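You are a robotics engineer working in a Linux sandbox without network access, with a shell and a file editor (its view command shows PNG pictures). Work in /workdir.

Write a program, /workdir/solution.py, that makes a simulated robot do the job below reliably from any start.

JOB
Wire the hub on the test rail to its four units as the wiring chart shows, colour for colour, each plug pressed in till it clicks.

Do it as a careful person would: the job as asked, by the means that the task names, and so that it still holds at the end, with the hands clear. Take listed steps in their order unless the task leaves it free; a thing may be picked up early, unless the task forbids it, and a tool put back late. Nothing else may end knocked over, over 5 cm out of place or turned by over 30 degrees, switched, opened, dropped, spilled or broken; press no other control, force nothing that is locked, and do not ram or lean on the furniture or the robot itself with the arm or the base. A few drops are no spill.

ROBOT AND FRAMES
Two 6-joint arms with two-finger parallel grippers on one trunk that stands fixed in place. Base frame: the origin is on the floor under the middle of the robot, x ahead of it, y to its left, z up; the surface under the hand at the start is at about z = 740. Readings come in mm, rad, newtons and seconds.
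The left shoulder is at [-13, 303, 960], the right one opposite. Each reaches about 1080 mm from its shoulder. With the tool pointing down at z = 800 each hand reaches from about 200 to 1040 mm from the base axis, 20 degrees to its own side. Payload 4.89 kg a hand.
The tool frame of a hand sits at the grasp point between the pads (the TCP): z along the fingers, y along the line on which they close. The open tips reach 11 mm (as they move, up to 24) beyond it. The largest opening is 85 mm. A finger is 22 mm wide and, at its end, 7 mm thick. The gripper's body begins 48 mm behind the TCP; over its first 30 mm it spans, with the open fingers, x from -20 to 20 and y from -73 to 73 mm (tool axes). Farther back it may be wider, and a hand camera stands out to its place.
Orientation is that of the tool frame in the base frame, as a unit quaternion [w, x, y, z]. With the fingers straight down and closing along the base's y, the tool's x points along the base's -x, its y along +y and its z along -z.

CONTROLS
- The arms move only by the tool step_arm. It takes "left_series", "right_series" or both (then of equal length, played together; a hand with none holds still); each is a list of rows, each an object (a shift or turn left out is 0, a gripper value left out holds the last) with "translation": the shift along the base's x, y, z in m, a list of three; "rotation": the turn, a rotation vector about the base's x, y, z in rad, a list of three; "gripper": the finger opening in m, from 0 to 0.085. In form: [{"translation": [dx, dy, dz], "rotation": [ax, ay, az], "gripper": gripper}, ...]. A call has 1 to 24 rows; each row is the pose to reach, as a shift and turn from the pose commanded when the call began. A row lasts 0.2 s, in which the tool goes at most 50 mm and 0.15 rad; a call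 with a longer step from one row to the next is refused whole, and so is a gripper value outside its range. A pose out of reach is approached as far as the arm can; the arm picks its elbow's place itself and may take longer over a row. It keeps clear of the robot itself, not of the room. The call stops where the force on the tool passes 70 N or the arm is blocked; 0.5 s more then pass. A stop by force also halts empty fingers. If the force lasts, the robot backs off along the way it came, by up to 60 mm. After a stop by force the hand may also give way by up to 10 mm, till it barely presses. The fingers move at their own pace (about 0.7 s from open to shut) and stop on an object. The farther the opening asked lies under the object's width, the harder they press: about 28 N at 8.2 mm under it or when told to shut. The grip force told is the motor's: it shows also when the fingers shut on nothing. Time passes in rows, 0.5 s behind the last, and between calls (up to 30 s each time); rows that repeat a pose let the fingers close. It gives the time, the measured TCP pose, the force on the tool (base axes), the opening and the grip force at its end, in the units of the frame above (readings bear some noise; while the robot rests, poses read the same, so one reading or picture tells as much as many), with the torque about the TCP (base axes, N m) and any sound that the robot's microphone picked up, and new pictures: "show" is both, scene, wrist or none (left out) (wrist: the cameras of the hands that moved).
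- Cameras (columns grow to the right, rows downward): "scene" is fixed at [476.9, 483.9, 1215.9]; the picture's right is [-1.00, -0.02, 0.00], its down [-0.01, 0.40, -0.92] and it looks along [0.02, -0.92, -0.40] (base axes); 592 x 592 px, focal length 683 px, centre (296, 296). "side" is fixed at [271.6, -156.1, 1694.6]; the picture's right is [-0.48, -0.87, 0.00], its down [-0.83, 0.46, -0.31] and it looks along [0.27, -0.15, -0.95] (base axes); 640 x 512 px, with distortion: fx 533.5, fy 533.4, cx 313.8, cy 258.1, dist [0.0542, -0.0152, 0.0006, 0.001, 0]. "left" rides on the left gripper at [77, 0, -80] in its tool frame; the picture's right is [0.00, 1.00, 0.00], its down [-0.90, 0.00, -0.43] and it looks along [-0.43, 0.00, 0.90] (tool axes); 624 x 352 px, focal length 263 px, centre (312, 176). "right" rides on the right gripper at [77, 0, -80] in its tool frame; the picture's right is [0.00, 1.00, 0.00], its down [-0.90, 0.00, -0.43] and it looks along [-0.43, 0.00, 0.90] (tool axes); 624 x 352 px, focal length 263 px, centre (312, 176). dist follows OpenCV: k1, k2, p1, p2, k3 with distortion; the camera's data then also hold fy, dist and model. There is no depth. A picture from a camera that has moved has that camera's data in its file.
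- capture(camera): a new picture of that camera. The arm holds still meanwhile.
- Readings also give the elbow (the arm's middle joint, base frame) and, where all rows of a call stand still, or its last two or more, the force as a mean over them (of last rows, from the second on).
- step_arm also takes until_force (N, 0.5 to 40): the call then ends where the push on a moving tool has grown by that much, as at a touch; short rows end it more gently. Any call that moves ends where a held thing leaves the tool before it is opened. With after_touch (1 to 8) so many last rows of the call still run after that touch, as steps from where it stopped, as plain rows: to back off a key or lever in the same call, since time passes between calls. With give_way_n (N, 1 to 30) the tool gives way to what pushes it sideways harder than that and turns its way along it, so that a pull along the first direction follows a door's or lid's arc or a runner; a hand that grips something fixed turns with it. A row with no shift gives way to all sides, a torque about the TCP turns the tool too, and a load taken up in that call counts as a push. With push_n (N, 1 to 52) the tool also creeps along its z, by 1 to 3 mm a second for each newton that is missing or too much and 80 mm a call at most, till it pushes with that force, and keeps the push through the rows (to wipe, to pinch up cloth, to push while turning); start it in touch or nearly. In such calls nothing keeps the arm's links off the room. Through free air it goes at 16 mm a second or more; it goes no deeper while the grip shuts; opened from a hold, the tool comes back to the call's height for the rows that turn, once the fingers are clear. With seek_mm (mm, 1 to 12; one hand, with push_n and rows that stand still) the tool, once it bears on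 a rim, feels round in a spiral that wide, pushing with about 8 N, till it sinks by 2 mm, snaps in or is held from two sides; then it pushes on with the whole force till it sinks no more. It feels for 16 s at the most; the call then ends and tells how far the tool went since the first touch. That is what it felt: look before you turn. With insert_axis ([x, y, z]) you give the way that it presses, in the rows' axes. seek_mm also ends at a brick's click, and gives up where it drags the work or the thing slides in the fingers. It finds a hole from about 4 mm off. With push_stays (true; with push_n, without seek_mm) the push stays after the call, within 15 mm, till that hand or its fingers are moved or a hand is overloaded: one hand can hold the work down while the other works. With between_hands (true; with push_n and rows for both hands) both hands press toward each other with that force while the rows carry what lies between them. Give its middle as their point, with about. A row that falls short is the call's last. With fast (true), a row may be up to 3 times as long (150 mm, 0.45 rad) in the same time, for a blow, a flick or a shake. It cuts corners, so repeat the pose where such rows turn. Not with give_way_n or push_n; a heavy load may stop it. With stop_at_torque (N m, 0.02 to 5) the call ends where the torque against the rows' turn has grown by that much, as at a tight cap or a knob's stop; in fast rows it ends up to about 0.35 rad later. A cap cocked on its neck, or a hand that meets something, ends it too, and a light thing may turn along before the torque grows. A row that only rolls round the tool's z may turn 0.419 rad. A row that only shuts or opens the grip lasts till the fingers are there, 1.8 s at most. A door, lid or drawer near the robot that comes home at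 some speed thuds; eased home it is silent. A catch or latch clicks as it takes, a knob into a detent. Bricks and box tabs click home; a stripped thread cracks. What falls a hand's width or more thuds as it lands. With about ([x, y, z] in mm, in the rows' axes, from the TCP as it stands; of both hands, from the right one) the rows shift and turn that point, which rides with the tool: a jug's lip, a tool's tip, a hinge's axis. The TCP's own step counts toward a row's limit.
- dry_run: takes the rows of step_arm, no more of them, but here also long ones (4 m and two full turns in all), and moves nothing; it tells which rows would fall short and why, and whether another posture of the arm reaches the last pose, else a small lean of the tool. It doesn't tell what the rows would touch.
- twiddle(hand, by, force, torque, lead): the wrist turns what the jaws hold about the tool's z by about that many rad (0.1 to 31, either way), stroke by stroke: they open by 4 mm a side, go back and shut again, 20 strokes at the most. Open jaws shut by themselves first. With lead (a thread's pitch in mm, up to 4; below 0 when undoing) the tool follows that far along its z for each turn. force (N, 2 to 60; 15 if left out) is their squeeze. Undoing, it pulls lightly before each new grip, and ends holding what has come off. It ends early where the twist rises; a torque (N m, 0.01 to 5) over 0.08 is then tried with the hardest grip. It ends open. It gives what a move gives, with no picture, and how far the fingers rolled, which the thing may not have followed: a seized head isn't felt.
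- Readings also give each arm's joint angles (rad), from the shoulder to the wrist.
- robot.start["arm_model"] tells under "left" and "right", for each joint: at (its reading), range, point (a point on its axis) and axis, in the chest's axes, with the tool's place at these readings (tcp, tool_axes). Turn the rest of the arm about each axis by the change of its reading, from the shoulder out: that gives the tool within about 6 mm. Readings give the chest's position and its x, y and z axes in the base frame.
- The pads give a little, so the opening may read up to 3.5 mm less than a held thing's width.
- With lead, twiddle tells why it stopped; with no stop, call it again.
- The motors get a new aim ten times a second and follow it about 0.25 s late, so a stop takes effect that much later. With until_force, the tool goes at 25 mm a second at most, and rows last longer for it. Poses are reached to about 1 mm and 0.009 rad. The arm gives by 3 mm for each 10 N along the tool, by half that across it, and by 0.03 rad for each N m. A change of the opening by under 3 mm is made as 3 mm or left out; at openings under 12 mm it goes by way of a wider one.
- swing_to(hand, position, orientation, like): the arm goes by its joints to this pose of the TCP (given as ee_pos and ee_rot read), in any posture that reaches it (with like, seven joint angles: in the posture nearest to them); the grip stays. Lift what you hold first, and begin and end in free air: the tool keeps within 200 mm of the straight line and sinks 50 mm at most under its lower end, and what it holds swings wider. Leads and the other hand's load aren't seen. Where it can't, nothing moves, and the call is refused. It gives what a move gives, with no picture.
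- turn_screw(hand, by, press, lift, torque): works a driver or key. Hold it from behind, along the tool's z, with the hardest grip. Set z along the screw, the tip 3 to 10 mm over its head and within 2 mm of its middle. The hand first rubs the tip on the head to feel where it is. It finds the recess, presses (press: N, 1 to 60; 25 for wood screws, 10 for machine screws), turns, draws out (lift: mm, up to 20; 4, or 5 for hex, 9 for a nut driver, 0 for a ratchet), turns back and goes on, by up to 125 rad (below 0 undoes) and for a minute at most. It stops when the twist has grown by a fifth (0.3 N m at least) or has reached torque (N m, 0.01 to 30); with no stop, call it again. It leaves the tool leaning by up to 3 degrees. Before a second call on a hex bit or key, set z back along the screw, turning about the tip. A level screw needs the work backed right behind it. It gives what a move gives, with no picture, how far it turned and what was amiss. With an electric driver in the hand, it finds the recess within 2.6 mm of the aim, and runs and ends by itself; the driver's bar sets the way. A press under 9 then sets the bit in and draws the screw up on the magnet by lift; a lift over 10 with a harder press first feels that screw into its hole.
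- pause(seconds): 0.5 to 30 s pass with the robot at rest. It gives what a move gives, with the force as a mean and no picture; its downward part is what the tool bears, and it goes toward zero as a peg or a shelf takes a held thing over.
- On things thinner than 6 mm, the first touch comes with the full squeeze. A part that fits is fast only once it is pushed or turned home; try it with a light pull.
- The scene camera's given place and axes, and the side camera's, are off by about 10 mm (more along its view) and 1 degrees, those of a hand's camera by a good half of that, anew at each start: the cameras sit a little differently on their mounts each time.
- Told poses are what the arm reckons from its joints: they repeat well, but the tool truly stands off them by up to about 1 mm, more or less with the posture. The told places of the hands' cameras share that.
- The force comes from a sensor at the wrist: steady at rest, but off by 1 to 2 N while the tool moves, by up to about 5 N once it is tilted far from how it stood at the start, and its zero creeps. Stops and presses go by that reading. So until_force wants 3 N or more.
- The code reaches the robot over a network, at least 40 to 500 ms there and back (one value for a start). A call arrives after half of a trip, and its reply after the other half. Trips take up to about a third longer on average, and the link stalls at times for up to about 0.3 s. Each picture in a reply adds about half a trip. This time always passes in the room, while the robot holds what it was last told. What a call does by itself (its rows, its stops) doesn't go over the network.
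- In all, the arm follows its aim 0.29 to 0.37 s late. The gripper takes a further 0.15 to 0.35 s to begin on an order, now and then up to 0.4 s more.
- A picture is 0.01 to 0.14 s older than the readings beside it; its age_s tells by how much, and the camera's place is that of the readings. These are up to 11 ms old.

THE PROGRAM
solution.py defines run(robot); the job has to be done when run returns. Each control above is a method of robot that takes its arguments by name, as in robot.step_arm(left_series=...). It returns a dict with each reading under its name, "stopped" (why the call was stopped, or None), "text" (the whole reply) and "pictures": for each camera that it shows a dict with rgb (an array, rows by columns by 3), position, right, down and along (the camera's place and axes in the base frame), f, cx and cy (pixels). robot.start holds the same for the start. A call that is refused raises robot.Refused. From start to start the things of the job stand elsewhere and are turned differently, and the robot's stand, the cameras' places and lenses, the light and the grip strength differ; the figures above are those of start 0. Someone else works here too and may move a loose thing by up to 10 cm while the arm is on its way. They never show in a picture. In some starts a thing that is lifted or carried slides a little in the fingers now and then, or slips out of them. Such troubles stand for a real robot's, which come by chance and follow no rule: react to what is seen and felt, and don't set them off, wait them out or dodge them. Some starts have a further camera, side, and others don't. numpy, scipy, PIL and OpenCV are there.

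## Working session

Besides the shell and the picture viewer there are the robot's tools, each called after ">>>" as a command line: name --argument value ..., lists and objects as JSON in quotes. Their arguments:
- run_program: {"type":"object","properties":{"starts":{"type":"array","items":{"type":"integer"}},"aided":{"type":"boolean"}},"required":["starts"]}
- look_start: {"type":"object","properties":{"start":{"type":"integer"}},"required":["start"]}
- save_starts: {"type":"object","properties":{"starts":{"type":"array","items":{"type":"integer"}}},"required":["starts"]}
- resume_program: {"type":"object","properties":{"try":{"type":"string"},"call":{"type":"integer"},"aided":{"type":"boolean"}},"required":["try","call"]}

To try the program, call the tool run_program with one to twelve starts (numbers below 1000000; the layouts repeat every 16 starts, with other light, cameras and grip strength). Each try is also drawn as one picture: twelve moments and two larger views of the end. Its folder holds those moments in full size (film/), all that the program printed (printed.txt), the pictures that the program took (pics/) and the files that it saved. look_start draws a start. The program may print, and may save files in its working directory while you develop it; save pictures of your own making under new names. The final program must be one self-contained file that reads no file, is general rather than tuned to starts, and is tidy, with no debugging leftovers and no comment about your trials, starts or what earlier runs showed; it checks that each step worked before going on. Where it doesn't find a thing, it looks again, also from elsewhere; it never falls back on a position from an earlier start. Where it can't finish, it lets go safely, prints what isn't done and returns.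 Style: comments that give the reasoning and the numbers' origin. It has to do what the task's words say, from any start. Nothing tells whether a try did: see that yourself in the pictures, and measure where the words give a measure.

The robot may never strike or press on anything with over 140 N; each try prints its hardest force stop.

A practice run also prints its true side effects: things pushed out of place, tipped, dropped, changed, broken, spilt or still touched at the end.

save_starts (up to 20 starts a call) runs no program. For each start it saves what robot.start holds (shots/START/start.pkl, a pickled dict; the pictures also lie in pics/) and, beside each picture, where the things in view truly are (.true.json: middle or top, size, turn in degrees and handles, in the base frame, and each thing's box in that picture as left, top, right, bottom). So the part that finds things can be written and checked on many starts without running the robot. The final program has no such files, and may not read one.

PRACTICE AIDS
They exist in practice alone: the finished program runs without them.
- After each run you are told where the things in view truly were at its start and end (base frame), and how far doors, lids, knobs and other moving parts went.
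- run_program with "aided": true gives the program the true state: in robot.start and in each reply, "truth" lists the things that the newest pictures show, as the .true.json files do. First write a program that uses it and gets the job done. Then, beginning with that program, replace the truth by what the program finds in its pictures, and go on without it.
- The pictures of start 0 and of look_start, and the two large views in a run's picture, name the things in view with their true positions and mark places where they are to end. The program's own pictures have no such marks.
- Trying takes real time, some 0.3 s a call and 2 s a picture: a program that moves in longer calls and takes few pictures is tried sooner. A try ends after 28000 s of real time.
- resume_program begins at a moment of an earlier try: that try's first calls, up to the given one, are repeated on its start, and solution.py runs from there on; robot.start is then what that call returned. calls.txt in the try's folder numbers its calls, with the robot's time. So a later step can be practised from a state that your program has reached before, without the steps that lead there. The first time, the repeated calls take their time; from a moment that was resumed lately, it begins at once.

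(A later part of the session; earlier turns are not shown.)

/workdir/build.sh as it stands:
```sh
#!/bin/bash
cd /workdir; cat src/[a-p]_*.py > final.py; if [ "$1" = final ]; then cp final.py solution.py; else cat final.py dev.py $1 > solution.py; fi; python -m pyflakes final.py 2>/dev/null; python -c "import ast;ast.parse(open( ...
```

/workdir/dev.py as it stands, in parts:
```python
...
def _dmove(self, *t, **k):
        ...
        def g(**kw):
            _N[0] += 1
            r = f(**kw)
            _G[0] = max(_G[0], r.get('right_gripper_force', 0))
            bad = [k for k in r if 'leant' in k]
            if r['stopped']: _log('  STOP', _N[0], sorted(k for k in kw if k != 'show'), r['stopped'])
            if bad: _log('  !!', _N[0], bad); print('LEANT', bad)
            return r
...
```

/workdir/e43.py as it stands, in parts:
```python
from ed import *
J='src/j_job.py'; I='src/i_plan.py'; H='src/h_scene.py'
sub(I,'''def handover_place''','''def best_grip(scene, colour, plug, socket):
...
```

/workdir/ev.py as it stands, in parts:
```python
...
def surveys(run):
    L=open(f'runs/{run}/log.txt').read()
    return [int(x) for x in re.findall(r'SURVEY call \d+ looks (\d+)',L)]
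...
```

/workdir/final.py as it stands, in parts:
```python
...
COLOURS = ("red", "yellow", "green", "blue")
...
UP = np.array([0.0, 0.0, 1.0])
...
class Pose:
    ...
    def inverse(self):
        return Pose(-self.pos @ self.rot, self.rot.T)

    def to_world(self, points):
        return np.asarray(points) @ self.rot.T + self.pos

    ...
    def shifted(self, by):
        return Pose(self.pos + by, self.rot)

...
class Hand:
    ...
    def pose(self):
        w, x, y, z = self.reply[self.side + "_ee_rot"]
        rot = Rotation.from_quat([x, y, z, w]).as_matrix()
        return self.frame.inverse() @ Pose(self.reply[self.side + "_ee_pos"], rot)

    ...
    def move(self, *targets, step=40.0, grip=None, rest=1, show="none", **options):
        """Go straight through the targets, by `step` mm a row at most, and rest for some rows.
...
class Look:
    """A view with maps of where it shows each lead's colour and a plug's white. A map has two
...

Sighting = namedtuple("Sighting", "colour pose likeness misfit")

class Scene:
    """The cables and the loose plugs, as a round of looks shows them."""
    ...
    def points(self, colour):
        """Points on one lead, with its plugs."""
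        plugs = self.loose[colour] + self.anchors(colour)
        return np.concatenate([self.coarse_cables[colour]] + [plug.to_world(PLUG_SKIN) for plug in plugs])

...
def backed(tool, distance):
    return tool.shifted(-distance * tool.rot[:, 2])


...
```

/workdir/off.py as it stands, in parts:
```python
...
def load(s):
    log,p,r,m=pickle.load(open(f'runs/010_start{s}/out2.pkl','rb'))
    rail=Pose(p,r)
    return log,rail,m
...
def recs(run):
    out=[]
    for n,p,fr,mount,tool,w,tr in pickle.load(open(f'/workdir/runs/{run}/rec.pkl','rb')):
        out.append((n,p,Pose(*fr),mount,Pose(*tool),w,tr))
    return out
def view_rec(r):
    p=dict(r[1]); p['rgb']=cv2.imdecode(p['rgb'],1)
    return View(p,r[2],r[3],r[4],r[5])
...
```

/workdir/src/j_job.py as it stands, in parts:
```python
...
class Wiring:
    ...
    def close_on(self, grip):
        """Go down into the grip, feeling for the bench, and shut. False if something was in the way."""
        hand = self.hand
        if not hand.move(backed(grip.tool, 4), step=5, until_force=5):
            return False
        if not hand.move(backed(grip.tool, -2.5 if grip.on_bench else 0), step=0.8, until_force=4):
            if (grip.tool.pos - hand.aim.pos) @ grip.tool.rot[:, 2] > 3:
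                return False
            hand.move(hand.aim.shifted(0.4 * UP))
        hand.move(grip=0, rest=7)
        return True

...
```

>>> run_program --starts '[408]' --aided true

```text
start 408: the program ran to its end; ended at 859 s after 369 calls; force stops 0; side effects: none; picture: runs/052_start408/film.png
truly, at the start (base frame, mm): red signal lead middle [494.0, -357.0, 743.0]; red lead plug middle [569.0, -295.0, 745.0], turned -65.0 degrees; red lead plug middle [590.0, -338.0, 745.0], turned -64.0 degrees; yellow signal lead middle [525.0, -40.0, 743.0]; yellow lead plug middle [622.0, -45.0, 745.0], turned -107.0 degrees; yellow lead plug middle [608.0, -91.0, 745.0], turned -107.0 degrees; green signal lead middle [442.0, -388.0, 744.0]; green lead plug middle [535.0, -407.0, 745.0], turned -117.0 degrees; green lead plug middle [517.0, -452.0, 745.0], turned -117.0 degrees; blue signal lead middle [490.0, -244.0, 743.0]; blue lead plug middle [573.0, -194.0, 745.0], turned -74.0 degrees; blue lead plug middle [587.0, -240.0, 745.0], turned -74.0 degrees; tail servo middle [587.0, 78.0, 762.0], turned 0.0 degrees; tail servo middle [587.0, 130.0, 762.0], turned 0.0 degrees; servo arm middle [487.0, 181.0, 759.0], turned -90.0 degrees
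truly, at the end (base frame, mm): red signal lead middle [612.0, -157.0, 781.0]; red lead plug middle [679.0, -253.0, 794.0], turned -92.0 degrees; red lead plug middle [679.0, -65.0, 794.0], turned -89.0 degrees; yellow signal lead middle [605.0, -219.0, 783.0]; yellow lead plug middle [679.0, -286.0, 794.0], turned -93.0 degrees; yellow lead plug middle [678.0, -146.0, 794.0], turned -86.0 degrees; green signal lead middle [596.0, -307.0, 780.0]; green lead plug middle [679.0, -219.0, 794.0], turned -89.0 degrees; green lead plug middle [679.0, -395.0, 794.0], turned -91.0 degrees; blue signal lead middle [592.0, -397.0, 780.0]; blue lead plug middle [679.0, -321.0, 794.0], turned -90.0 degrees; blue lead plug middle [679.0, -475.0, 794.0], turned -90.0 degrees; wiring chart middle [878.0, -139.0, 873.0], turned -88.0 degrees; servo arm middle [487.0, 289.0, 759.0], turned -90.0 degrees; thumb nut middle [487.0, 235.0, 764.0], turned -90.0 degrees; clamp bar middle [487.0, 385.0, 746.0], turned -90.0 degrees
```

```bash
cd /workdir && ./build.sh final && cmp solution.py keep/final_050.py && echo "clean build restored"; python sm.py 052; python - <<'E'
import glob,os
L=[l.split() for l in open('/workdir/runs/051_start408/calls.txt')]
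pics={int(os.path.basename(f).split('_')[0]) for f in glob.glob('/workdir/runs/051_start408/pics/*_right.json')}
print(sorted(pics)[:20], len(pics))
t=0;out=[]
for l in L:
    n=int(l[0]); tt=float(l[1]); out.append('%d:%s%.1f'%(n,'D' if 'dry' in l[3] else '',tt-t)); t=tt
print(' '.join(out))
E
```

```text
clean build restored
052_start408 d d d d r>H2! r>REC! g>H1! g>COM! y>AIR! y>H3! b>TEL! b>H4! 493.
[0, 2, 4, 6, 7, 9, 10, 12, 13, 16, 17, 19, 20, 21, 23, 24, 43, 44, 46, 47] 130
1:2.9 2:2.8 3:5.3 4:3.4 5:2.5 6:2.6 7:3.4 8:2.9 9:3.3 10:1.1 11:3.3 12:2.1 13:2.2 14:2.1 15:2.0 16:1.8 17:2.4 18:D8.4 19:3.0 20:4.5 21:1.3 22:2.7 23:1.1 24:2.6 25:5.7 26:1.6 27:2.1 28:1.3 29:2.0 30:1.0 31:3.7 32:2.0 33:1.9 34:2.4 35:2.0 36:2.0 37:2.2 38:D6.4 39:3.2 40:4.8 41:1.3 42:2.8 43:1.1 44:2.5 45:6.0 46:1.5 47:2.1 48:1.3 49:2.2 50:0.9 51:3.9 52:2.0 53:1.9 54:2.4 55:2.0 56:2.0 57:2.2 58:D5.5 59:3.1 60:4.8 61:1.5 62:2.7 63:1.1 64:2.5 65:2.3 66:1.2 67:1.5 68:2.1 69:1.7 70:2.2 71:0.9 72:4.1 73:2.5 74:2.0 75:2.0 76:2.2 77:2.1 78:2.0 79:D7.0 80:2.2 81:4.4 82:1.4 83:2.4 84:1.1 85:2.6 86:5.8 87:1.5 88:2.1 89:1.4 90:1.9 91:0.9 92:2.2 93:2.0 94:1.8 95:2.4 96:2.0 97:2.1 98:2.2 99:D7.6 100:1.4 101:4.0 102:1.1 103:1.1 104:1.3 105:2.7 106:1.1 107:2.6 108:9.9 109:4.1 110:1.2 111:2.8 112:1.5 113:1.5 114:1.6 115:1.5 116:1.6 117:1.5 118:1.5 119:1.5 120:1.6 121:1.7 122:2.3 123:1.4 124:1.3 125:0.9 126:1.8 127:2.2 128:2.0 129:2.0 130:1.8 131:2.5 132:2.0 133:D8.8 134:3.2 135:4.0 136:1.1 137:1.1 138:1.3 139:2.8 140:1.2 141:2.5 142:9.9 143:7.0 144:1.1 145:2.6 146:1.6 147:1.5 148:1.7 149:1.5 150:1.6 151:1.5 152:1.5 153:1.5 154:1.6 155:1.9 156:1.3 157:1.3 158:1.0 159:1.7 160:2.0 161:2.3 162:2.0 163:2.0 164:1.8 165:2.5 166:D6.9 167:2.0 168:4.0 169:1.1 170:1.1 171:1.5 172:2.4 173:1.1 174:3.0 175:9.6 176:8.7 177:1.1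 178:2.9 179:1.5 180:1.5 181:1.7 182:1.5 183:1.6 184:1.5 185:1.6 186:1.5 187:1.5 188:1.7 189:2.2 190:1.3 191:1.4 192:0.9 193:1.7 194:2.1 195:2.2 196:2.0 197:2.1 198:1.9 199:2.4 200:D7.2 201:3.6 202:4.0 203:1.1 204:1.1 205:1.4 206:2.7 207:1.4 208:9.3 209:2.9 210:1.1 211:2.8 212:1.5 213:1.5 214:1.6 215:1.5 216:1.5 217:1.6 218:1.5 219:1.5 220:1.6 221:1.5 222:2.1 223:1.4 224:1.3 225:0.9 226:1.9 227:2.1 228:2.0 229:2.2 230:2.0 231:2.1 232:1.8 233:D6.5 234:1.7 235:4.4 236:1.4 237:2.7 238:1.1 239:2.5 240:5.5 241:1.5 242:2.1 243:1.3 244:2.0 245:0.9 246:1.7 247:2.5 248:2.1 249:2.0 250:2.2 251:2.0 252:2.1 253:D4.3 254:1.6 255:4.0 256:1.1 257:1.0 258:1.6 259:2.8 260:2.5 261:9.8 262:10.0 263:1.8 264:1.1 265:2.6 266:1.6 267:1.5 268:1.5 269:1.6 270:1.5 271:1.5 272:1.5 273:1.6 274:1.3 275:2.1 276:1.4 277:1.3 278:0.9 279:1.9 280:2.1 281:2.0 282:2.2 283:2.0 284:2.1 285:1.8 286:D4.5 287:3.9 288:4.0 289:1.1 290:1.1 291:1.5 292:2.6 293:1.1 294:2.8 295:6.8 296:6.0 297:1.1 298:2.8 299:1.6 300:1.5 301:1.5 302:1.6 303:1.5 304:1.5 305:1.6 306:1.5 307:1.5 308:1.6 309:2.3 310:1.3 311:1.4 312:0.9 313:1.7 314:2.1 315:2.2 316:2.0 317:2.0 318:1.8 319:2.5 320:D3.0 321:2.1 322:4.4 323:1.4 324:2.7 325:1.1 326:2.7 327:3.1 328:1.5 329:2.1 330:1.5 331:1.9 332:0.9 333:1.8 334:1.8 335:2.4 336:2.0 337:2.0 338:2.3 339:2.0 340:D2.4 341:1.5 342:4.0 343:1.2 344:1.0 345:1.3 346:2.6 347:1.1 348:2.6 349:9.8 350:10.0 351:2.9 352:1.1 353:2.8 354:1.5 355:1.5 356:1.5 357:1.6 358:1.5 359:1.5 360:1.6 361:1.5 362:1.5 363:1.6 364:1.9 365:1.3 366:1.4 367:0.9 368:1.7 369:2.2 370:2.0 371:2.0 372:1.9 373:2.4 374:2.0 375:D1.8 376:3.7 377:4.0 378:1.2 379:1.0 380:1.3 381:2.7 382:1.1 383:2.7 384:9.5 385:3.2 386:1.2 387:2.4 388:1.5 389:1.6 390:1.5 391:1.5 392:1.5 393:1.6 394:1.5 395:1.5 396:1.6 397:1.5 398:1.8 399:2.5 400:1.3 401:1.4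 402:0.9 403:1.7 404:2.0 405:2.2 406:2.1 407:2.0 408:1.8 409:2.4
```

```bash
cd /workdir && cat > solution.py <<'E'
def run(robot):
    print(robot.start["text"][:1500])
    print("stopped:", robot.start.get("stopped"))
E
```

```text
(no output)
```

>>> resume_program --try "051_start408" --call 207 --aided true

```text
start 408: the program ran to its end; ended at 512 s after 0 calls; force stops 1, the hardest at 70 N; side effects: rail green lead b is still touched; picture: runs/053_start408/film.png
truly, at the start (base frame, mm): red signal lead middle [494.0, -357.0, 743.0]; red lead plug middle [569.0, -295.0, 745.0], turned -65.0 degrees; red lead plug middle [590.0, -338.0, 745.0], turned -64.0 degrees; yellow signal lead middle [525.0, -40.0, 743.0]; yellow lead plug middle [622.0, -45.0, 745.0], turned -107.0 degrees; yellow lead plug middle [608.0, -91.0, 745.0], turned -107.0 degrees; green signal lead middle [442.0, -388.0, 744.0]; green lead plug middle [535.0, -407.0, 745.0], turned -117.0 degrees; green lead plug middle [517.0, -452.0, 745.0], turned -117.0 degrees; blue signal lead middle [490.0, -244.0, 743.0]; blue lead plug middle [573.0, -194.0, 745.0], turned -74.0 degrees; blue lead plug middle [587.0, -240.0, 745.0], turned -74.0 degrees; tail servo middle [587.0, 78.0, 762.0], turned 0.0 degrees; tail servo middle [587.0, 130.0, 762.0], turned 0.0 degrees; servo arm middle [487.0, 181.0, 759.0], turned -90.0 degrees
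truly, at the end (base frame, mm): red signal lead middle [421.0, -285.0, 743.0]; red lead plug middle [513.0, -264.0, 745.0], turned -96.0 degrees; red lead plug middle [515.0, -324.0, 745.0], turned -100.0 degrees; yellow signal lead middle [606.0, -217.0, 781.0]; yellow lead plug middle [679.0, -286.0, 794.0], turned -94.0 degrees; yellow lead plug middle [679.0, -145.0, 794.0], turned -89.0 degrees; green signal lead middle [542.0, -240.0, 764.0]; green lead plug middle [679.0, -219.0, 794.0], turned -90.0 degrees; green lead plug middle [487.0, -367.0, 746.0], turned 171.0 degrees; blue signal lead middle [416.0, -196.0, 743.0]; blue lead plug middle [510.0, -188.0, 745.0], turned -103.0 degrees; blue lead plug middle [504.0, -244.0, 745.0], turned -104.0 degrees; servo arm middle [487.0, 289.0, 759.0], turned -90.0 degrees; thumb nut middle [487.0, 235.0, 764.0], turned -90.0 degrees; clamp bar middle [487.0, 385.0, 746.0], turned -90.0 degrees; peg strip middle [487.0, 235.0, 749.0], turned -90.0 degrees
time_s: 512.2
left_ee_pos: [419.5, 329.8, 1119.8]
left_ee_rot: [0.0, -0.001, 1.0, 0.0]
left_ft_force: [-0.5, -0.6, -0.6]
left_mean force: [-0.62, -0.72, -0.29]
left_torque: [0.09, -0.06, 0.02]
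left_grip_width: 85.3
left_gripper_force: 0.2
left_joint angles: [-0.124, -0.351, 0.0, 1.915, 1.564, 1.571, -0.122]
left_elbow: [-84.1, 394.9, 1359.2]
right_ee_pos: [488.0, -359.5, 764.7]
right_ee_rot: [0.012, 0.757, 0.653, -0.013]
right_ft_force: [0.4, 0.0, 1.8]
right_mean force: [-0.78, 0.28, 6.79]
right_torque: [0.0, 0.08, -0.01]
right_grip_width: 15.1
right_gripper_force: 36.9
right_joint angles: [-0.155, 0.346, 0.0, 2.351, 2.698, 1.606, 1.562]
right_elbow: [203.1, -435.2, 1359.8]
right joints allow a turn about the tool's z of: [1.396, -4.538]
chest position: [-0.1, 0.1, 960.0]
chest axes: [[1.0, 0.0, 0.0], [0.0, 1.0, -0.0001], [0.0, 0.0001, 1.0]]
stops so far: 1, the hardest at 70 N
stopped in row 1 (right hand): the force on the tool passed its limit at 70 N (the readings are from after the stop); the commanded pose is now the measured one
stopped: stopped in row 1 (right hand): the force on the tool passed its limit at 70 N (the readings are from after the stop); the commanded pose is now the measured one
```

```bash
cd /workdir && ./build.sh final && cmp solution.py keep/final_050.py && echo "clean build restored"
```

```text
clean build restored
```

```bash
cd /workdir && cat > solution.py <<'E'
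def run(robot):
    def show(tag, r):
        print(tag, r["time_s"], r["right_ee_pos"], r["right_ft_force"], r.get("right_mean force"), r["right_grip_width"], r.get("stopped"))
    show("206", robot.start)
    show("rest", robot.pause(seconds=1))
    show("shut", robot.step_arm(right_series=[{"gripper": 0.0}] + [{}] * 6))
E
```

```text
(no output)
```

>>> resume_program --try "051_start408" --call 206 --aided true

```text
start 408: the program ran to its end; ended at 515 s after 2 calls; force stops 0; side effects: rail green lead b is still touched; picture: runs/054_start408/film.png
truly, at the start (base frame, mm): red signal lead middle [494.0, -357.0, 743.0]; red lead plug middle [569.0, -295.0, 745.0], turned -65.0 degrees; red lead plug middle [590.0, -338.0, 745.0], turned -64.0 degrees; yellow signal lead middle [525.0, -40.0, 743.0]; yellow lead plug middle [622.0, -45.0, 745.0], turned -107.0 degrees; yellow lead plug middle [608.0, -91.0, 745.0], turned -107.0 degrees; green signal lead middle [442.0, -388.0, 744.0]; green lead plug middle [535.0, -407.0, 745.0], turned -117.0 degrees; green lead plug middle [517.0, -452.0, 745.0], turned -117.0 degrees; blue signal lead middle [490.0, -244.0, 743.0]; blue lead plug middle [573.0, -194.0, 745.0], turned -74.0 degrees; blue lead plug middle [587.0, -240.0, 745.0], turned -74.0 degrees; tail servo middle [587.0, 78.0, 762.0], turned 0.0 degrees; tail servo middle [587.0, 130.0, 762.0], turned 0.0 degrees; servo arm middle [487.0, 181.0, 759.0], turned -90.0 degrees
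truly, at the end (base frame, mm): red signal lead middle [421.0, -284.0, 743.0]; red lead plug middle [513.0, -264.0, 745.0], turned -96.0 degrees; red lead plug middle [516.0, -324.0, 745.0], turned -100.0 degrees; yellow signal lead middle [606.0, -217.0, 781.0]; yellow lead plug middle [679.0, -286.0, 794.0], turned -94.0 degrees; yellow lead plug middle [679.0, -145.0, 794.0], turned -89.0 degrees; green signal lead middle [542.0, -240.0, 764.0]; green lead plug middle [679.0, -219.0, 794.0], turned -90.0 degrees; green lead plug middle [486.0, -367.0, 746.0], turned 171.0 degrees; blue signal lead middle [416.0, -196.0, 743.0]; blue lead plug middle [510.0, -188.0, 745.0], turned -103.0 degrees; blue lead plug middle [504.0, -244.0, 745.0], turned -104.0 degrees; servo arm middle [487.0, 289.0, 759.0], turned -90.0 degrees; thumb nut middle [487.0, 235.0, 764.0], turned -90.0 degrees; clamp bar middle [487.0, 385.0, 746.0], turned -90.0 degrees; peg strip middle [487.0, 235.0, 749.0], turned -90.0 degrees
206 510.8 [487.9, -359.7, 764.6] [0.6, 0.2, 3.4] None 22.9 None
rest 512.4 [487.9, -359.7, 764.6] [0.7, 0.1, 3.6] [0.7, 0.19, 3.56] 22.9 None
shut 515.1 [487.7, -359.5, 764.8] [-1.7, 0.3, 7.3] [-1.36, 0.27, 6.95] 15.1 None
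```

```bash
cd /workdir && ./build.sh final && cmp solution.py keep/final_050.py && echo "clean build restored"
```

```text
clean build restored
```

```bash
cd /workdir && python - <<'E'
p='src/j_job.py'
s=open(p).read()
old='''        if not hand.move(backed(grip.tool, -2.5 if grip.on_bench else 0), step=0.8, until_force=4):
            if (grip.tool.pos - hand.aim.pos) @ grip.tool.rot[:, 2] > 3:
                return False
            hand.move(hand.aim.shifted(0.4 * UP))
        hand.move(grip=0, rest=7)
'''
new='''        touched = not hand.move(backed(grip.tool, -2.5 if grip.on_bench else 0), step=0.8, until_force=4)
        if touched and (grip.tool.pos - hand.aim.pos) @ grip.tool.rot[:, 2] > 3:
            return False
        if touched or grip.on_bench:
            # The tips must not scrape the bench as they shut, even after a touch too light to stop at.
            hand.move(hand.aim.shifted((hand.pose.pos[2] - hand.aim.pos[2] + 0.4) * UP))
        hand.move(grip=0, rest=7)
'''
assert old in s
open(p,'w').write(s.replace(old,new))
E
cat > t67.py <<'E'
# t67.py RUN.. : at the survey before the first pick, which waiting leads touch in plan
from off import *
import sys,os,subprocess,re
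from multiprocessing import Pool
cv2.setNumThreads(1)
def one(run):
    if not os.path.exists(f'runs/{run}/surveys.txt'): subprocess.run(['python','mkrec.py',run],capture_output=True)
    S=open(f'runs/{run}/surveys.txt').read().strip().split('\n')
    k=next(i for i,l in enumerate(S) if '(' in l); a=S[k].split()[0]
    R=recs(run); n=int(a.rstrip('+'))
    s=Scene([Look(view_rec(r)) for r in R[n:n+(13 if '+' in a else 7)]],{},R[n][2].inverse())
    pickle.dump(s,open(f'/tmp/scene_{run}.pkl','wb'))
    out=[]
    for a,b in itertools.combinations(COLOURS,2):
        d=cKDTree(s.points(a)[:,:2]).query(s.points(b)[:,:2])[0]
        if d.min()<8: out.append('%s%s:%.0f/%d'%(a[0],b[0],d.min(),(d<4).sum()))
    return '%s parks %d rounds %d second-looks %d %s'%(run,k,len(S),sum('+' in l for l in S),' '.join(out))
with Pool(2) as p:
    for l in p.imap(one,sys.argv[1:]): print(l,flush=True)
E
timeout 570 python t67.py $(ls runs | grep -E '^(050|051|035)_') 2>&1 | tail -30
```

```text
035_start108 parks 4 rounds 15 second-looks 0 
035_start109 parks 4 rounds 13 second-looks 0 yb:4/2
035_start110 parks 3 rounds 19 second-looks 1 rb:3/2
035_start111 parks 4 rounds 14 second-looks 0 
035_start112 parks 4 rounds 13 second-looks 0 
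035_start113 parks 4 rounds 14 second-looks 2 yb:4/0
035_start114 parks 4 rounds 13 second-looks 0 
035_start115 parks 3 rounds 13 second-looks 0 yb:5/0
050_start400 parks 4 rounds 13 second-looks 0 
050_start401 parks 4 rounds 16 second-looks 0 yb:4/1
050_start402 parks 4 rounds 13 second-looks 0 
050_start403 parks 3 rounds 12 second-looks 0 yb:5/0
050_start404 parks 4 rounds 27 second-looks 7 rg:3/4
050_start405 parks 4 rounds 15 second-looks 0 rb:3/2
050_start406 parks 4 rounds 21 second-looks 2 rb:4/1
050_start407 parks 3 rounds 12 second-looks 0 
051_start408 parks 4 rounds 15 second-looks 0 rb:6/0
051_start409 parks 4 rounds 13 second-looks 0 
051_start410 parks 4 rounds 13 second-looks 0 gb:6/0
051_start411 parks 4 rounds 14 second-looks 0 ry:4/3
051_start412 parks 4 rounds 13 second-looks 0 
051_start413 parks 4 rounds 15 second-looks 1 yb:7/0
051_start414 parks 3 rounds 16 second-looks 0 rb:4/0
051_start415 parks 4 rounds 15 second-looks 0 
```

```bash
cd /workdir && cat > t68.py <<'E'
from off import *
import sys,__main__,off
for n in ('Scene','Pose','Sighting'): setattr(__main__,n,getattr(off,n))
C={'red':(0,0,220),'yellow':(0,190,220),'green':(0,160,0),'blue':(220,80,0)}
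ims=[]
for run in sys.argv[1:]:
    s=pickle.load(open(f'/tmp/scene_{run}.pkl','rb'))
    im=np.full((300,480,3),235,np.uint8)
    px=lambda p:(int((290-p[1])*0.9),int((-p[0]-90)*0.9))
    P=sorted([(p[2],c,p) for c in COLOURS for p in s.cables[c]],key=lambda t:t[0])
    for z,c,p in P: cv2.circle(im,px(p),1 if z<5 else 3,C[c],-1)
    for c in COLOURS:
        for pl in s.loose[c]:
            q=np.int32([px(pl.to_world(v)) for v in [(-8,-7,0),(15,-7,0),(15,7,0),(-8,7,0)]]); cv2.polylines(im,[q],True,C[c],1)
    cv2.putText(im,run,(5,15),0,0.5,(0,0,0)); ims.append(im)
while len(ims)%3: ims.append(ims[0]*0)
cv2.imwrite('v/a.png',np.vstack([np.hstack(ims[i:i+3]) for i in range(0,len(ims),3)]))
E
python t68.py 050_start404 035_start110 050_start405 051_start411 050_start401 035_start109 050_start406 051_start414 051_start413 | tail
```

```text
(no output)
```

View /workdir/v/a.png

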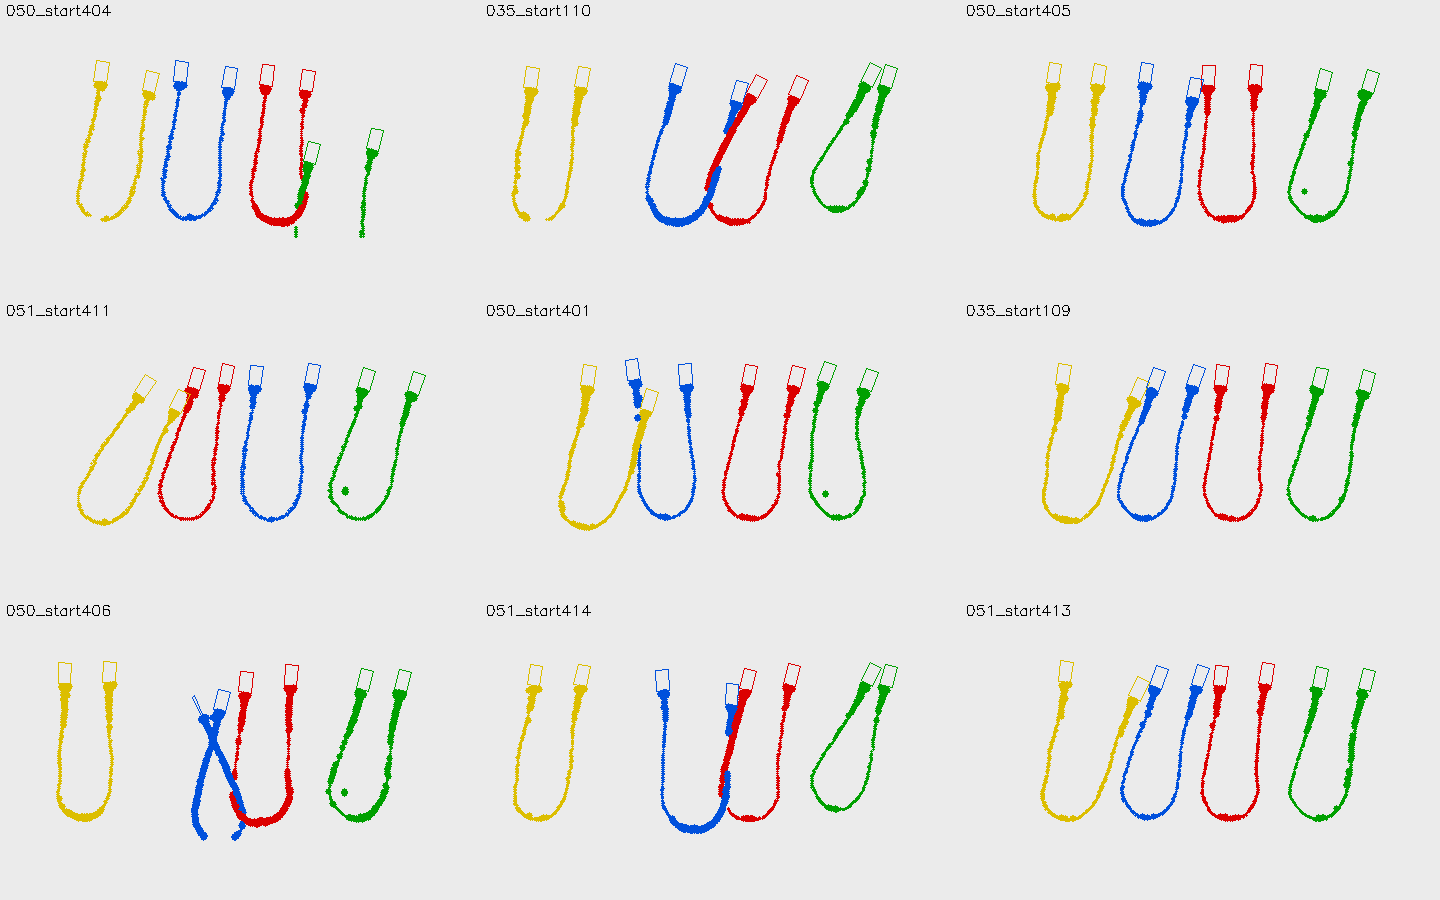

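```bash
cd /workdir && sed -i "s/if r\['stopped'\]: _log('  STOP'/if r['stopped'] and 'limit' in r['stopped']: _log('  STOP'/" dev.py && ./build.sh
```

```text
(no output)
```

>>> run_program --starts '[420,436,452,468,430,446,462,478]' --aided true

```text
start 420: the program ran to its end; ended at 1030 s after 395 calls; force stops 0; side effects: none; picture: runs/055_start420/film.png
truly, at the start (base frame, mm): red signal lead middle [541.0, -344.0, 744.0]; red lead plug middle [607.0, -273.0, 745.0], turned -57.0 degrees; red lead plug middle [633.0, -314.0, 745.0], turned -57.0 degrees; yellow signal lead middle [525.0, -117.0, 743.0]; yellow lead plug middle [620.0, -99.0, 745.0], turned -94.0 degrees; yellow lead plug middle [617.0, -147.0, 745.0], turned -94.0 degrees; green signal lead middle [477.0, -363.0, 743.0]; green lead plug middle [567.0, -396.0, 745.0], turned -124.0 degrees; green lead plug middle [539.0, -437.0, 745.0], turned -126.0 degrees; blue signal lead middle [578.0, -215.0, 743.0]; blue lead plug middle [668.0, -179.0, 745.0], turned -83.0 degrees; blue lead plug middle [674.0, -227.0, 745.0], turned -83.0 degrees; tail servo middle [587.0, 78.0, 762.0], turned 0.0 degrees; tail servo middle [587.0, 130.0, 762.0], turned 0.0 degrees; servo arm middle [487.0, 181.0, 759.0], turned -90.0 degrees; thumb nut middle [487.0, 235.0, 764.0], turned -90.0 degrees
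truly, at the end (base frame, mm): red signal lead middle [609.0, -159.0, 784.0]; red lead plug middle [679.0, -253.0, 794.0], turned -91.0 degrees; red lead plug middle [679.0, -66.0, 794.0], turned -86.0 degrees; yellow signal lead middle [606.0, -218.0, 782.0]; yellow lead plug middle [679.0, -287.0, 794.0], turned -91.0 degrees; yellow lead plug middle [679.0, -145.0, 794.0], turned -88.0 degrees; green signal lead middle [598.0, -308.0, 773.0]; green lead plug middle [679.0, -219.0, 794.0], turned -89.0 degrees; green lead plug middle [679.0, -395.0, 794.0], turned -91.0 degrees; blue signal lead middle [593.0, -397.0, 779.0]; blue lead plug middle [679.0, -321.0, 794.0], turned -89.0 degrees; blue lead plug middle [679.0, -475.0, 794.0], turned -91.0 degrees; wiring chart middle [834.0, -210.0, 873.0], turned -89.0 degrees; servo arm middle [487.0, 289.0, 759.0], turned -90.0 degrees; thumb nut middle [487.0, 235.0, 764.0], turned -90.0 degrees; clamp bar middle [487.0, 385.0, 746.0], turned -90.0 degrees

start 436: the program ran to its end; ended at 915 s after 387 calls; force stops 0; side effects: none; picture: runs/055_start436/film.png
truly, at the start (base frame, mm): red signal lead middle [541.0, -344.0, 744.0]; red lead plug middle [607.0, -273.0, 745.0], turned -57.0 degrees; red lead plug middle [633.0, -314.0, 745.0], turned -57.0 degrees; yellow signal lead middle [525.0, -117.0, 743.0]; yellow lead plug middle [620.0, -99.0, 745.0], turned -94.0 degrees; yellow lead plug middle [617.0, -147.0, 745.0], turned -94.0 degrees; green signal lead middle [477.0, -363.0, 743.0]; green lead plug middle [567.0, -396.0, 745.0], turned -124.0 degrees; green lead plug middle [539.0, -437.0, 745.0], turned -126.0 degrees; blue signal lead middle [578.0, -215.0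, 743.0]; blue lead plug middle [668.0, -179.0, 745.0], turned -83.0 degrees; blue lead plug middle [674.0, -227.0, 745.0], turned -83.0 degrees; tail servo middle [587.0, 78.0, 762.0], turned 0.0 degrees; tail servo middle [587.0, 130.0, 762.0], turned 0.0 degrees; servo arm middle [487.0, 181.0, 759.0], turned -90.0 degrees
truly, at the end (base frame, mm): red signal lead middle [609.0, -158.0, 784.0]; red lead plug middle [679.0, -253.0, 794.0], turned -91.0 degrees; red lead plug middle [679.0, -65.0, 794.0], turned -90.0 degrees; yellow signal lead middle [606.0, -218.0, 782.0]; yellow lead plug middle [679.0, -287.0, 794.0], turned -90.0 degrees; yellow lead plug middle [679.0, -145.0, 794.0], turned -89.0 degrees; green signal lead middle [598.0, -309.0, 774.0]; green lead plug middle [679.0, -219.0, 794.0], turned -87.0 degrees; green lead plug middle [679.0, -395.0, 794.0], turned -91.0 degrees; blue signal lead middle [593.0, -398.0, 778.0]; blue lead plug middle [679.0, -321.0, 794.0], turned -89.0 degrees; blue lead plug middle [679.0, -475.0, 794.0], turned -91.0 degrees; wiring chart middle [834.0, -210.0, 873.0], turned -89.0 degrees; servo arm middle [487.0, 289.0, 759.0], turned -90.0 degrees; thumb nut middle [487.0, 235.0, 764.0], turned -90.0 degrees; clamp bar middle [487.0, 385.0, 746.0], turned -90.0 degrees

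start 452: the program ran to its end; ended at 1021 s after 463 calls; force stops 0; side effects: none; picture: runs/055_start452/film.png
truly, at the start (base frame, mm): red signal lead middle [541.0, -344.0, 744.0]; red lead plug middle [607.0, -273.0, 745.0], turned -57.0 degrees; red lead plug middle [633.0, -314.0, 745.0], turned -57.0 degrees; yellow signal lead middle [525.0, -117.0, 743.0]; yellow lead plug middle [620.0, -99.0, 745.0], turned -94.0 degrees; yellow lead plug middle [617.0, -147.0, 745.0], turned -94.0 degrees; green signal lead middle [477.0, -363.0, 743.0]; green lead plug middle [567.0, -396.0, 745.0], turned -124.0 degrees; green lead plug middle [539.0, -437.0, 745.0], turned -126.0 degrees; blue signal lead middle [578.0, -215.0, 743.0]; blue lead plug middle [668.0, -179.0, 745.0], turned -83.0 degrees; blue lead plug middle [674.0, -227.0, 745.0], turned -83.0 degrees; tail servo middle [587.0, 78.0, 762.0], turned 0.0 degrees; tail servo middle [587.0, 130.0, 762.0], turned 0.0 degrees; servo arm middle [487.0, 181.0, 759.0], turned -90.0 degrees; thumb nut middle [487.0, 235.0, 764.0], turned -90.0 degrees
truly, at the end (base frame, mm): red signal lead middle [610.0, -159.0, 784.0]; red lead plug middle [679.0, -253.0, 794.0], turned -91.0 degrees; red lead plug middle [679.0, -65.0, 794.0], turned -87.0 degrees; yellow signal lead middle [606.0, -218.0, 782.0]; yellow lead plug middle [679.0, -287.0, 794.0], turned -90.0 degrees; yellow lead plug middle [679.0, -145.0, 794.0], turned -90.0 degrees; green signal lead middle [597.0, -306.0, 773.0]; green lead plug middle [679.0, -220.0, 794.0], turned -87.0 degrees; green lead plug middle [678.0, -394.0, 794.0], turned -95.0 degrees; blue signal lead middle [593.0, -398.0,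 778.0]; blue lead plug middle [679.0, -321.0, 794.0], turned -89.0 degrees; blue lead plug middle [679.0, -475.0, 794.0], turned -91.0 degrees; wiring chart middle [834.0, -210.0, 873.0], turned -89.0 degrees; servo arm middle [487.0, 289.0, 759.0], turned -90.0 degrees; thumb nut middle [487.0, 235.0, 764.0], turned -90.0 degrees; clamp bar middle [487.0, 385.0, 746.0], turned -90.0 degrees

start 468: the program ran to its end; ended at 985 s after 392 calls; force stops 0; side effects: none; picture: runs/055_start468/film.png
truly, at the start (base frame, mm): red signal lead middle [541.0, -344.0, 744.0]; red lead plug middle [607.0, -273.0, 745.0], turned -57.0 degrees; red lead plug middle [633.0, -314.0, 745.0], turned -57.0 degrees; yellow signal lead middle [525.0, -117.0, 743.0]; yellow lead plug middle [620.0, -99.0, 745.0], turned -94.0 degrees; yellow lead plug middle [617.0, -147.0, 745.0], turned -94.0 degrees; green signal lead middle [477.0, -363.0, 743.0]; green lead plug middle [567.0, -396.0, 745.0], turned -124.0 degrees; green lead plug middle [539.0, -437.0, 745.0], turned -126.0 degrees; blue signal lead middle [578.0, -215.0, 743.0]; blue lead plug middle [668.0, -179.0, 745.0], turned -83.0 degrees; blue lead plug middle [674.0, -227.0, 745.0], turned -83.0 degrees; tail servo middle [587.0, 78.0, 762.0], turned 0.0 degrees; tail servo middle [587.0, 130.0, 762.0], turned 0.0 degrees; servo arm middle [487.0, 181.0, 759.0], turned -90.0 degrees; thumb nut middle [487.0, 235.0, 764.0], turned -90.0 degrees
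truly, at the end (base frame, mm): red signal lead middle [610.0, -160.0, 784.0]; red lead plug middle [679.0, -253.0, 794.0], turned -91.0 degrees; red lead plug middle [678.0, -66.0, 794.0], turned -85.0 degrees; yellow signal lead middle [606.0, -218.0, 782.0]; yellow lead plug middle [679.0, -287.0, 794.0], turned -90.0 degrees; yellow lead plug middle [679.0, -145.0, 794.0], turned -89.0 degrees; green signal lead middle [598.0, -307.0, 773.0]; green lead plug middle [679.0, -219.0, 794.0], turned -89.0 degrees; green lead plug middle [679.0, -395.0, 794.0], turned -91.0 degrees; blue signal lead middle [593.0, -397.0, 778.0]; blue lead plug middle [679.0, -321.0, 794.0], turned -90.0 degrees; blue lead plug middle [679.0, -475.0, 794.0], turned -91.0 degrees; wiring chart middle [834.0, -210.0, 873.0], turned -89.0 degrees; servo arm middle [487.0, 289.0, 759.0], turned -90.0 degrees; thumb nut middle [487.0, 235.0, 764.0], turned -90.0 degrees; clamp bar middle [487.0, 385.0, 746.0], turned -90.0 degrees

start 430: the program ran to its end; ended at 1209 s after 503 calls; force stops 0; side effects: none; picture: runs/055_start430/film.png
truly, at the start (base frame, mm): red signal lead middle [512.0, -332.0, 744.0]; red lead plug middle [604.0, -338.0, 745.0], turned -110.0 degrees; red lead plug middle [599.0, -381.0, 745.0], turned -107.0 degrees; yellow signal lead middle [474.0, -35.0, 743.0]; yellow lead plug middle [566.0, -65.0, 745.0], turned -122.0 degrees; yellow lead plug middle [540.0, -106.0, 745.0], turned -122.0 degrees; green signal lead middle [424.0, -390.0, 743.0]; green lead plug middle [511.0, -413.0, 745.0], turned -117.0 degrees; green lead plug middle [509.0, -433.0, 745.0], turned -107.0 degrees; blue signal lead middle [521.0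, -255.0, 745.0]; blue lead plug middle [600.0, -197.0, 745.0], turned -68.0 degrees; blue lead plug middle [614.0, -243.0, 745.0], turned -67.0 degrees; tail servo middle [587.0, 78.0, 762.0], turned 0.0 degrees; tail servo middle [587.0, 130.0, 762.0], turned 0.0 degrees; servo arm middle [487.0, 181.0, 759.0], turned -90.0 degrees; thumb nut middle [487.0, 235.0, 764.0], turned -90.0 degrees
truly, at the end (base frame, mm): red signal lead middle [596.0, -156.0, 780.0]; red lead plug middle [678.0, -66.0, 794.0], turned -85.0 degrees; red lead plug middle [679.0, -252.0, 794.0], turned -95.0 degrees; yellow signal lead middle [606.0, -218.0, 777.0]; yellow lead plug middle [678.0, -286.0, 794.0], turned -96.0 degrees; yellow lead plug middle [678.0, -146.0, 794.0], turned -85.0 degrees; green signal lead middle [612.0, -307.0, 780.0]; green lead plug middle [679.0, -394.0, 794.0], turned -91.0 degrees; green lead plug middle [679.0, -219.0, 794.0], turned -88.0 degrees; blue signal lead middle [593.0, -397.0, 775.0]; blue lead plug middle [679.0, -321.0, 794.0], turned -90.0 degrees; blue lead plug middle [679.0, -474.0, 794.0], turned -95.0 degrees; wiring chart middle [871.0, -260.0, 873.0], turned -90.0 degrees; servo arm middle [487.0, 289.0, 759.0], turned -90.0 degrees; thumb nut middle [487.0, 235.0, 764.0], turned -90.0 degrees; clamp bar middle [487.0, 385.0, 746.0], turned -90.0 degrees

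start 446: the program ran to its end; ended at 1080 s after 461 calls; force stops 0; side effects: none; picture: runs/055_start446/film.png
truly, at the start (base frame, mm): red signal lead middle [512.0, -332.0, 744.0]; red lead plug middle [604.0, -338.0, 745.0], turned -110.0 degrees; red lead plug middle [599.0, -381.0, 745.0], turned -107.0 degrees; yellow signal lead middle [474.0, -35.0, 743.0]; yellow lead plug middle [566.0, -65.0, 745.0], turned -122.0 degrees; yellow lead plug middle [540.0, -106.0, 745.0], turned -122.0 degrees; green signal lead middle [424.0, -390.0, 743.0]; green lead plug middle [511.0, -413.0, 745.0], turned -117.0 degrees; green lead plug middle [509.0, -433.0, 745.0], turned -107.0 degrees; blue signal lead middle [521.0, -255.0, 745.0]; blue lead plug middle [600.0, -197.0, 745.0], turned -68.0 degrees; blue lead plug middle [614.0, -243.0, 745.0], turned -67.0 degrees; tail servo middle [587.0, 78.0, 762.0], turned 0.0 degrees; tail servo middle [587.0, 130.0, 762.0], turned 0.0 degrees; servo arm middle [487.0, 181.0, 759.0], turned -90.0 degrees; thumb nut middle [487.0, 235.0, 764.0], turned -90.0 degrees
truly, at the end (base frame, mm): red signal lead middle [636.0, -154.0, 772.0]; red lead plug middle [679.0, -252.0, 794.0], turned -92.0 degrees; red lead plug middle [679.0, -65.0, 794.0], turned -90.0 degrees; yellow signal lead middle [612.0, -219.0, 774.0]; yellow lead plug middle [679.0, -286.0, 794.0], turned -90.0 degrees; yellow lead plug middle [679.0, -145.0, 794.0], turned -89.0 degrees; green signal lead middle [596.0, -305.0, 781.0]; green lead plug middle [679.0, -219.0, 794.0], turned -89.0 degrees; green lead plug middle [679.0, -395.0, 794.0], turned -91.0 degrees; blue signal lead middle [594.0, -397.0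, 775.0]; blue lead plug middle [678.0, -321.0, 794.0], turned -90.0 degrees; blue lead plug middle [679.0, -475.0, 794.0], turned -90.0 degrees; wiring chart middle [871.0, -260.0, 873.0], turned -90.0 degrees; servo arm middle [487.0, 289.0, 759.0], turned -90.0 degrees; thumb nut middle [487.0, 235.0, 764.0], turned -90.0 degrees; clamp bar middle [487.0, 385.0, 746.0], turned -90.0 degrees

start 462: the program ran to its end; ended at 1203 s after 458 calls; force stops 0; side effects: none; picture: runs/055_start462/film.png
truly, at the start (base frame, mm): red signal lead middle [512.0, -332.0, 744.0]; red lead plug middle [604.0, -338.0, 745.0], turned -110.0 degrees; red lead plug middle [599.0, -381.0, 745.0], turned -107.0 degrees; yellow signal lead middle [474.0, -35.0, 743.0]; yellow lead plug middle [566.0, -65.0, 745.0], turned -122.0 degrees; yellow lead plug middle [540.0, -106.0, 745.0], turned -122.0 degrees; green signal lead middle [424.0, -390.0, 743.0]; green lead plug middle [511.0, -413.0, 745.0], turned -117.0 degrees; green lead plug middle [509.0, -433.0, 745.0], turned -107.0 degrees; blue signal lead middle [521.0, -255.0, 745.0]; blue lead plug middle [600.0, -197.0, 745.0], turned -68.0 degrees; blue lead plug middle [614.0, -243.0, 745.0], turned -67.0 degrees; tail servo middle [587.0, 78.0, 762.0], turned 0.0 degrees; tail servo middle [587.0, 130.0, 762.0], turned 0.0 degrees; servo arm middle [487.0, 181.0, 759.0], turned -90.0 degrees; thumb nut middle [487.0, 235.0, 764.0], turned -90.0 degrees
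truly, at the end (base frame, mm): red signal lead middle [597.0, -158.0, 781.0]; red lead plug middle [679.0, -65.0, 794.0], turned -89.0 degrees; red lead plug middle [679.0, -252.0, 794.0], turned -91.0 degrees; yellow signal lead middle [607.0, -217.0, 776.0]; yellow lead plug middle [678.0, -285.0, 794.0], turned -97.0 degrees; yellow lead plug middle [678.0, -146.0, 794.0], turned -85.0 degrees; green signal lead middle [596.0, -308.0, 778.0]; green lead plug middle [679.0, -220.0, 794.0], turned -85.0 degrees; green lead plug middle [679.0, -395.0, 794.0], turned -91.0 degrees; blue signal lead middle [593.0, -398.0, 779.0]; blue lead plug middle [679.0, -321.0, 794.0], turned -90.0 degrees; blue lead plug middle [679.0, -475.0, 794.0], turned -91.0 degrees; wiring chart middle [871.0, -260.0, 873.0], turned -90.0 degrees; servo arm middle [487.0, 289.0, 759.0], turned -90.0 degrees; thumb nut middle [487.0, 235.0, 764.0], turned -90.0 degrees; clamp bar middle [487.0, 385.0, 746.0], turned -90.0 degrees

start 478: the program ran to its end; ended at 1327 s after 540 calls; force stops 0; side effects: none; picture: runs/055_start478/film.png
truly, at the start (base frame, mm): red signal lead middle [512.0, -332.0, 744.0]; red lead plug middle [604.0, -338.0, 745.0], turned -110.0 degrees; red lead plug middle [599.0, -381.0, 745.0], turned -107.0 degrees; yellow signal lead middle [474.0, -35.0, 743.0]; yellow lead plug middle [566.0, -65.0, 745.0], turned -122.0 degrees; yellow lead plug middle [540.0, -106.0, 745.0], turned -122.0 degrees; green signal lead middle [424.0, -390.0, 743.0]; green lead plug middle [511.0, -413.0, 745.0], turned -117.0 degrees; green lead plug middle [509.0, -433.0, 745.0], turned -107.0 degrees; blue signal lead middle [521.0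, -255.0, 745.0]; blue lead plug middle [600.0, -197.0, 745.0], turned -68.0 degrees; blue lead plug middle [614.0, -243.0, 745.0], turned -67.0 degrees; tail servo middle [587.0, 78.0, 762.0], turned 0.0 degrees; tail servo middle [587.0, 130.0, 762.0], turned 0.0 degrees; servo arm middle [487.0, 181.0, 759.0], turned -90.0 degrees; thumb nut middle [487.0, 235.0, 764.0], turned -90.0 degrees
truly, at the end (base frame, mm): red signal lead middle [597.0, -159.0, 783.0]; red lead plug middle [679.0, -65.0, 794.0], turned -90.0 degrees; red lead plug middle [679.0, -253.0, 794.0], turned -90.0 degrees; yellow signal lead middle [608.0, -218.0, 776.0]; yellow lead plug middle [679.0, -287.0, 794.0], turned -90.0 degrees; yellow lead plug middle [679.0, -145.0, 794.0], turned -89.0 degrees; green signal lead middle [598.0, -306.0, 775.0]; green lead plug middle [679.0, -219.0, 794.0], turned -89.0 degrees; green lead plug middle [679.0, -395.0, 794.0], turned -91.0 degrees; blue signal lead middle [594.0, -397.0, 775.0]; blue lead plug middle [679.0, -321.0, 793.0], turned -90.0 degrees; blue lead plug middle [679.0, -475.0, 794.0], turned -90.0 degrees; wiring chart middle [871.0, -260.0, 873.0], turned -90.0 degrees; servo arm middle [487.0, 289.0, 759.0], turned -90.0 degrees; thumb nut middle [487.0, 235.0, 764.0], turned -90.0 degrees; clamp bar middle [487.0, 385.0, 746.0], turned -90.0 degrees
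```

```bash
cd /workdir && cp keep/final_050.py solution.py; python sm.py 055 | cut -c1-700; grep -h STOP runs/055_*/log.txt | head
```

```text
055_start420 d d d d g>H1! g>COM! d r>H2! r>REC! y>AIR! y>H3! b>TEL! b>H4! 605.
055_start430 d d d d y>AIR! y>H3! g>COM! g>H1! free:r free:r d r>H2(6.0)[pick] r>H2! d r>REC! free:b free:b b>TEL! b>H4! 719.
055_start436 d d d d g>H1! g>COM! d r>H2! r>REC! b>TEL! b>H4! y>AIR! y>H3! 577.
055_start446 d d d y>AIR! y>H3! free:r d b>TEL! d d b>H4! r>H2! r>REC! free:g g>COM! g>H1! 682.
055_start452 d d d d g>H1! g>COM! d r>H2x! r>REC! y>AIRxxxxx! y>H3! b>TEL[carry] b>TEL! b>H4! 649.
055_start462 d d d d y>AIR! y>H3! g>H1! g>COM! free:r free:r r>H2! d r>REC! d b>TEL! b>H4! 718.
055_start468 d d d d g>H1! g>COM! d r>H2! r>REC! y>AIR! y>H3! b>TEL! b>H4! 590.
055_start478 d d d d y>AIR! y>H3! g>H1! g>COM! free:r free:r lay_anew~ free:b~ b>H4! free:b free:b~ free:b~ lay_anew POP LOST r>REC! r>H2! b>TEL! b>H4!18 820.
```

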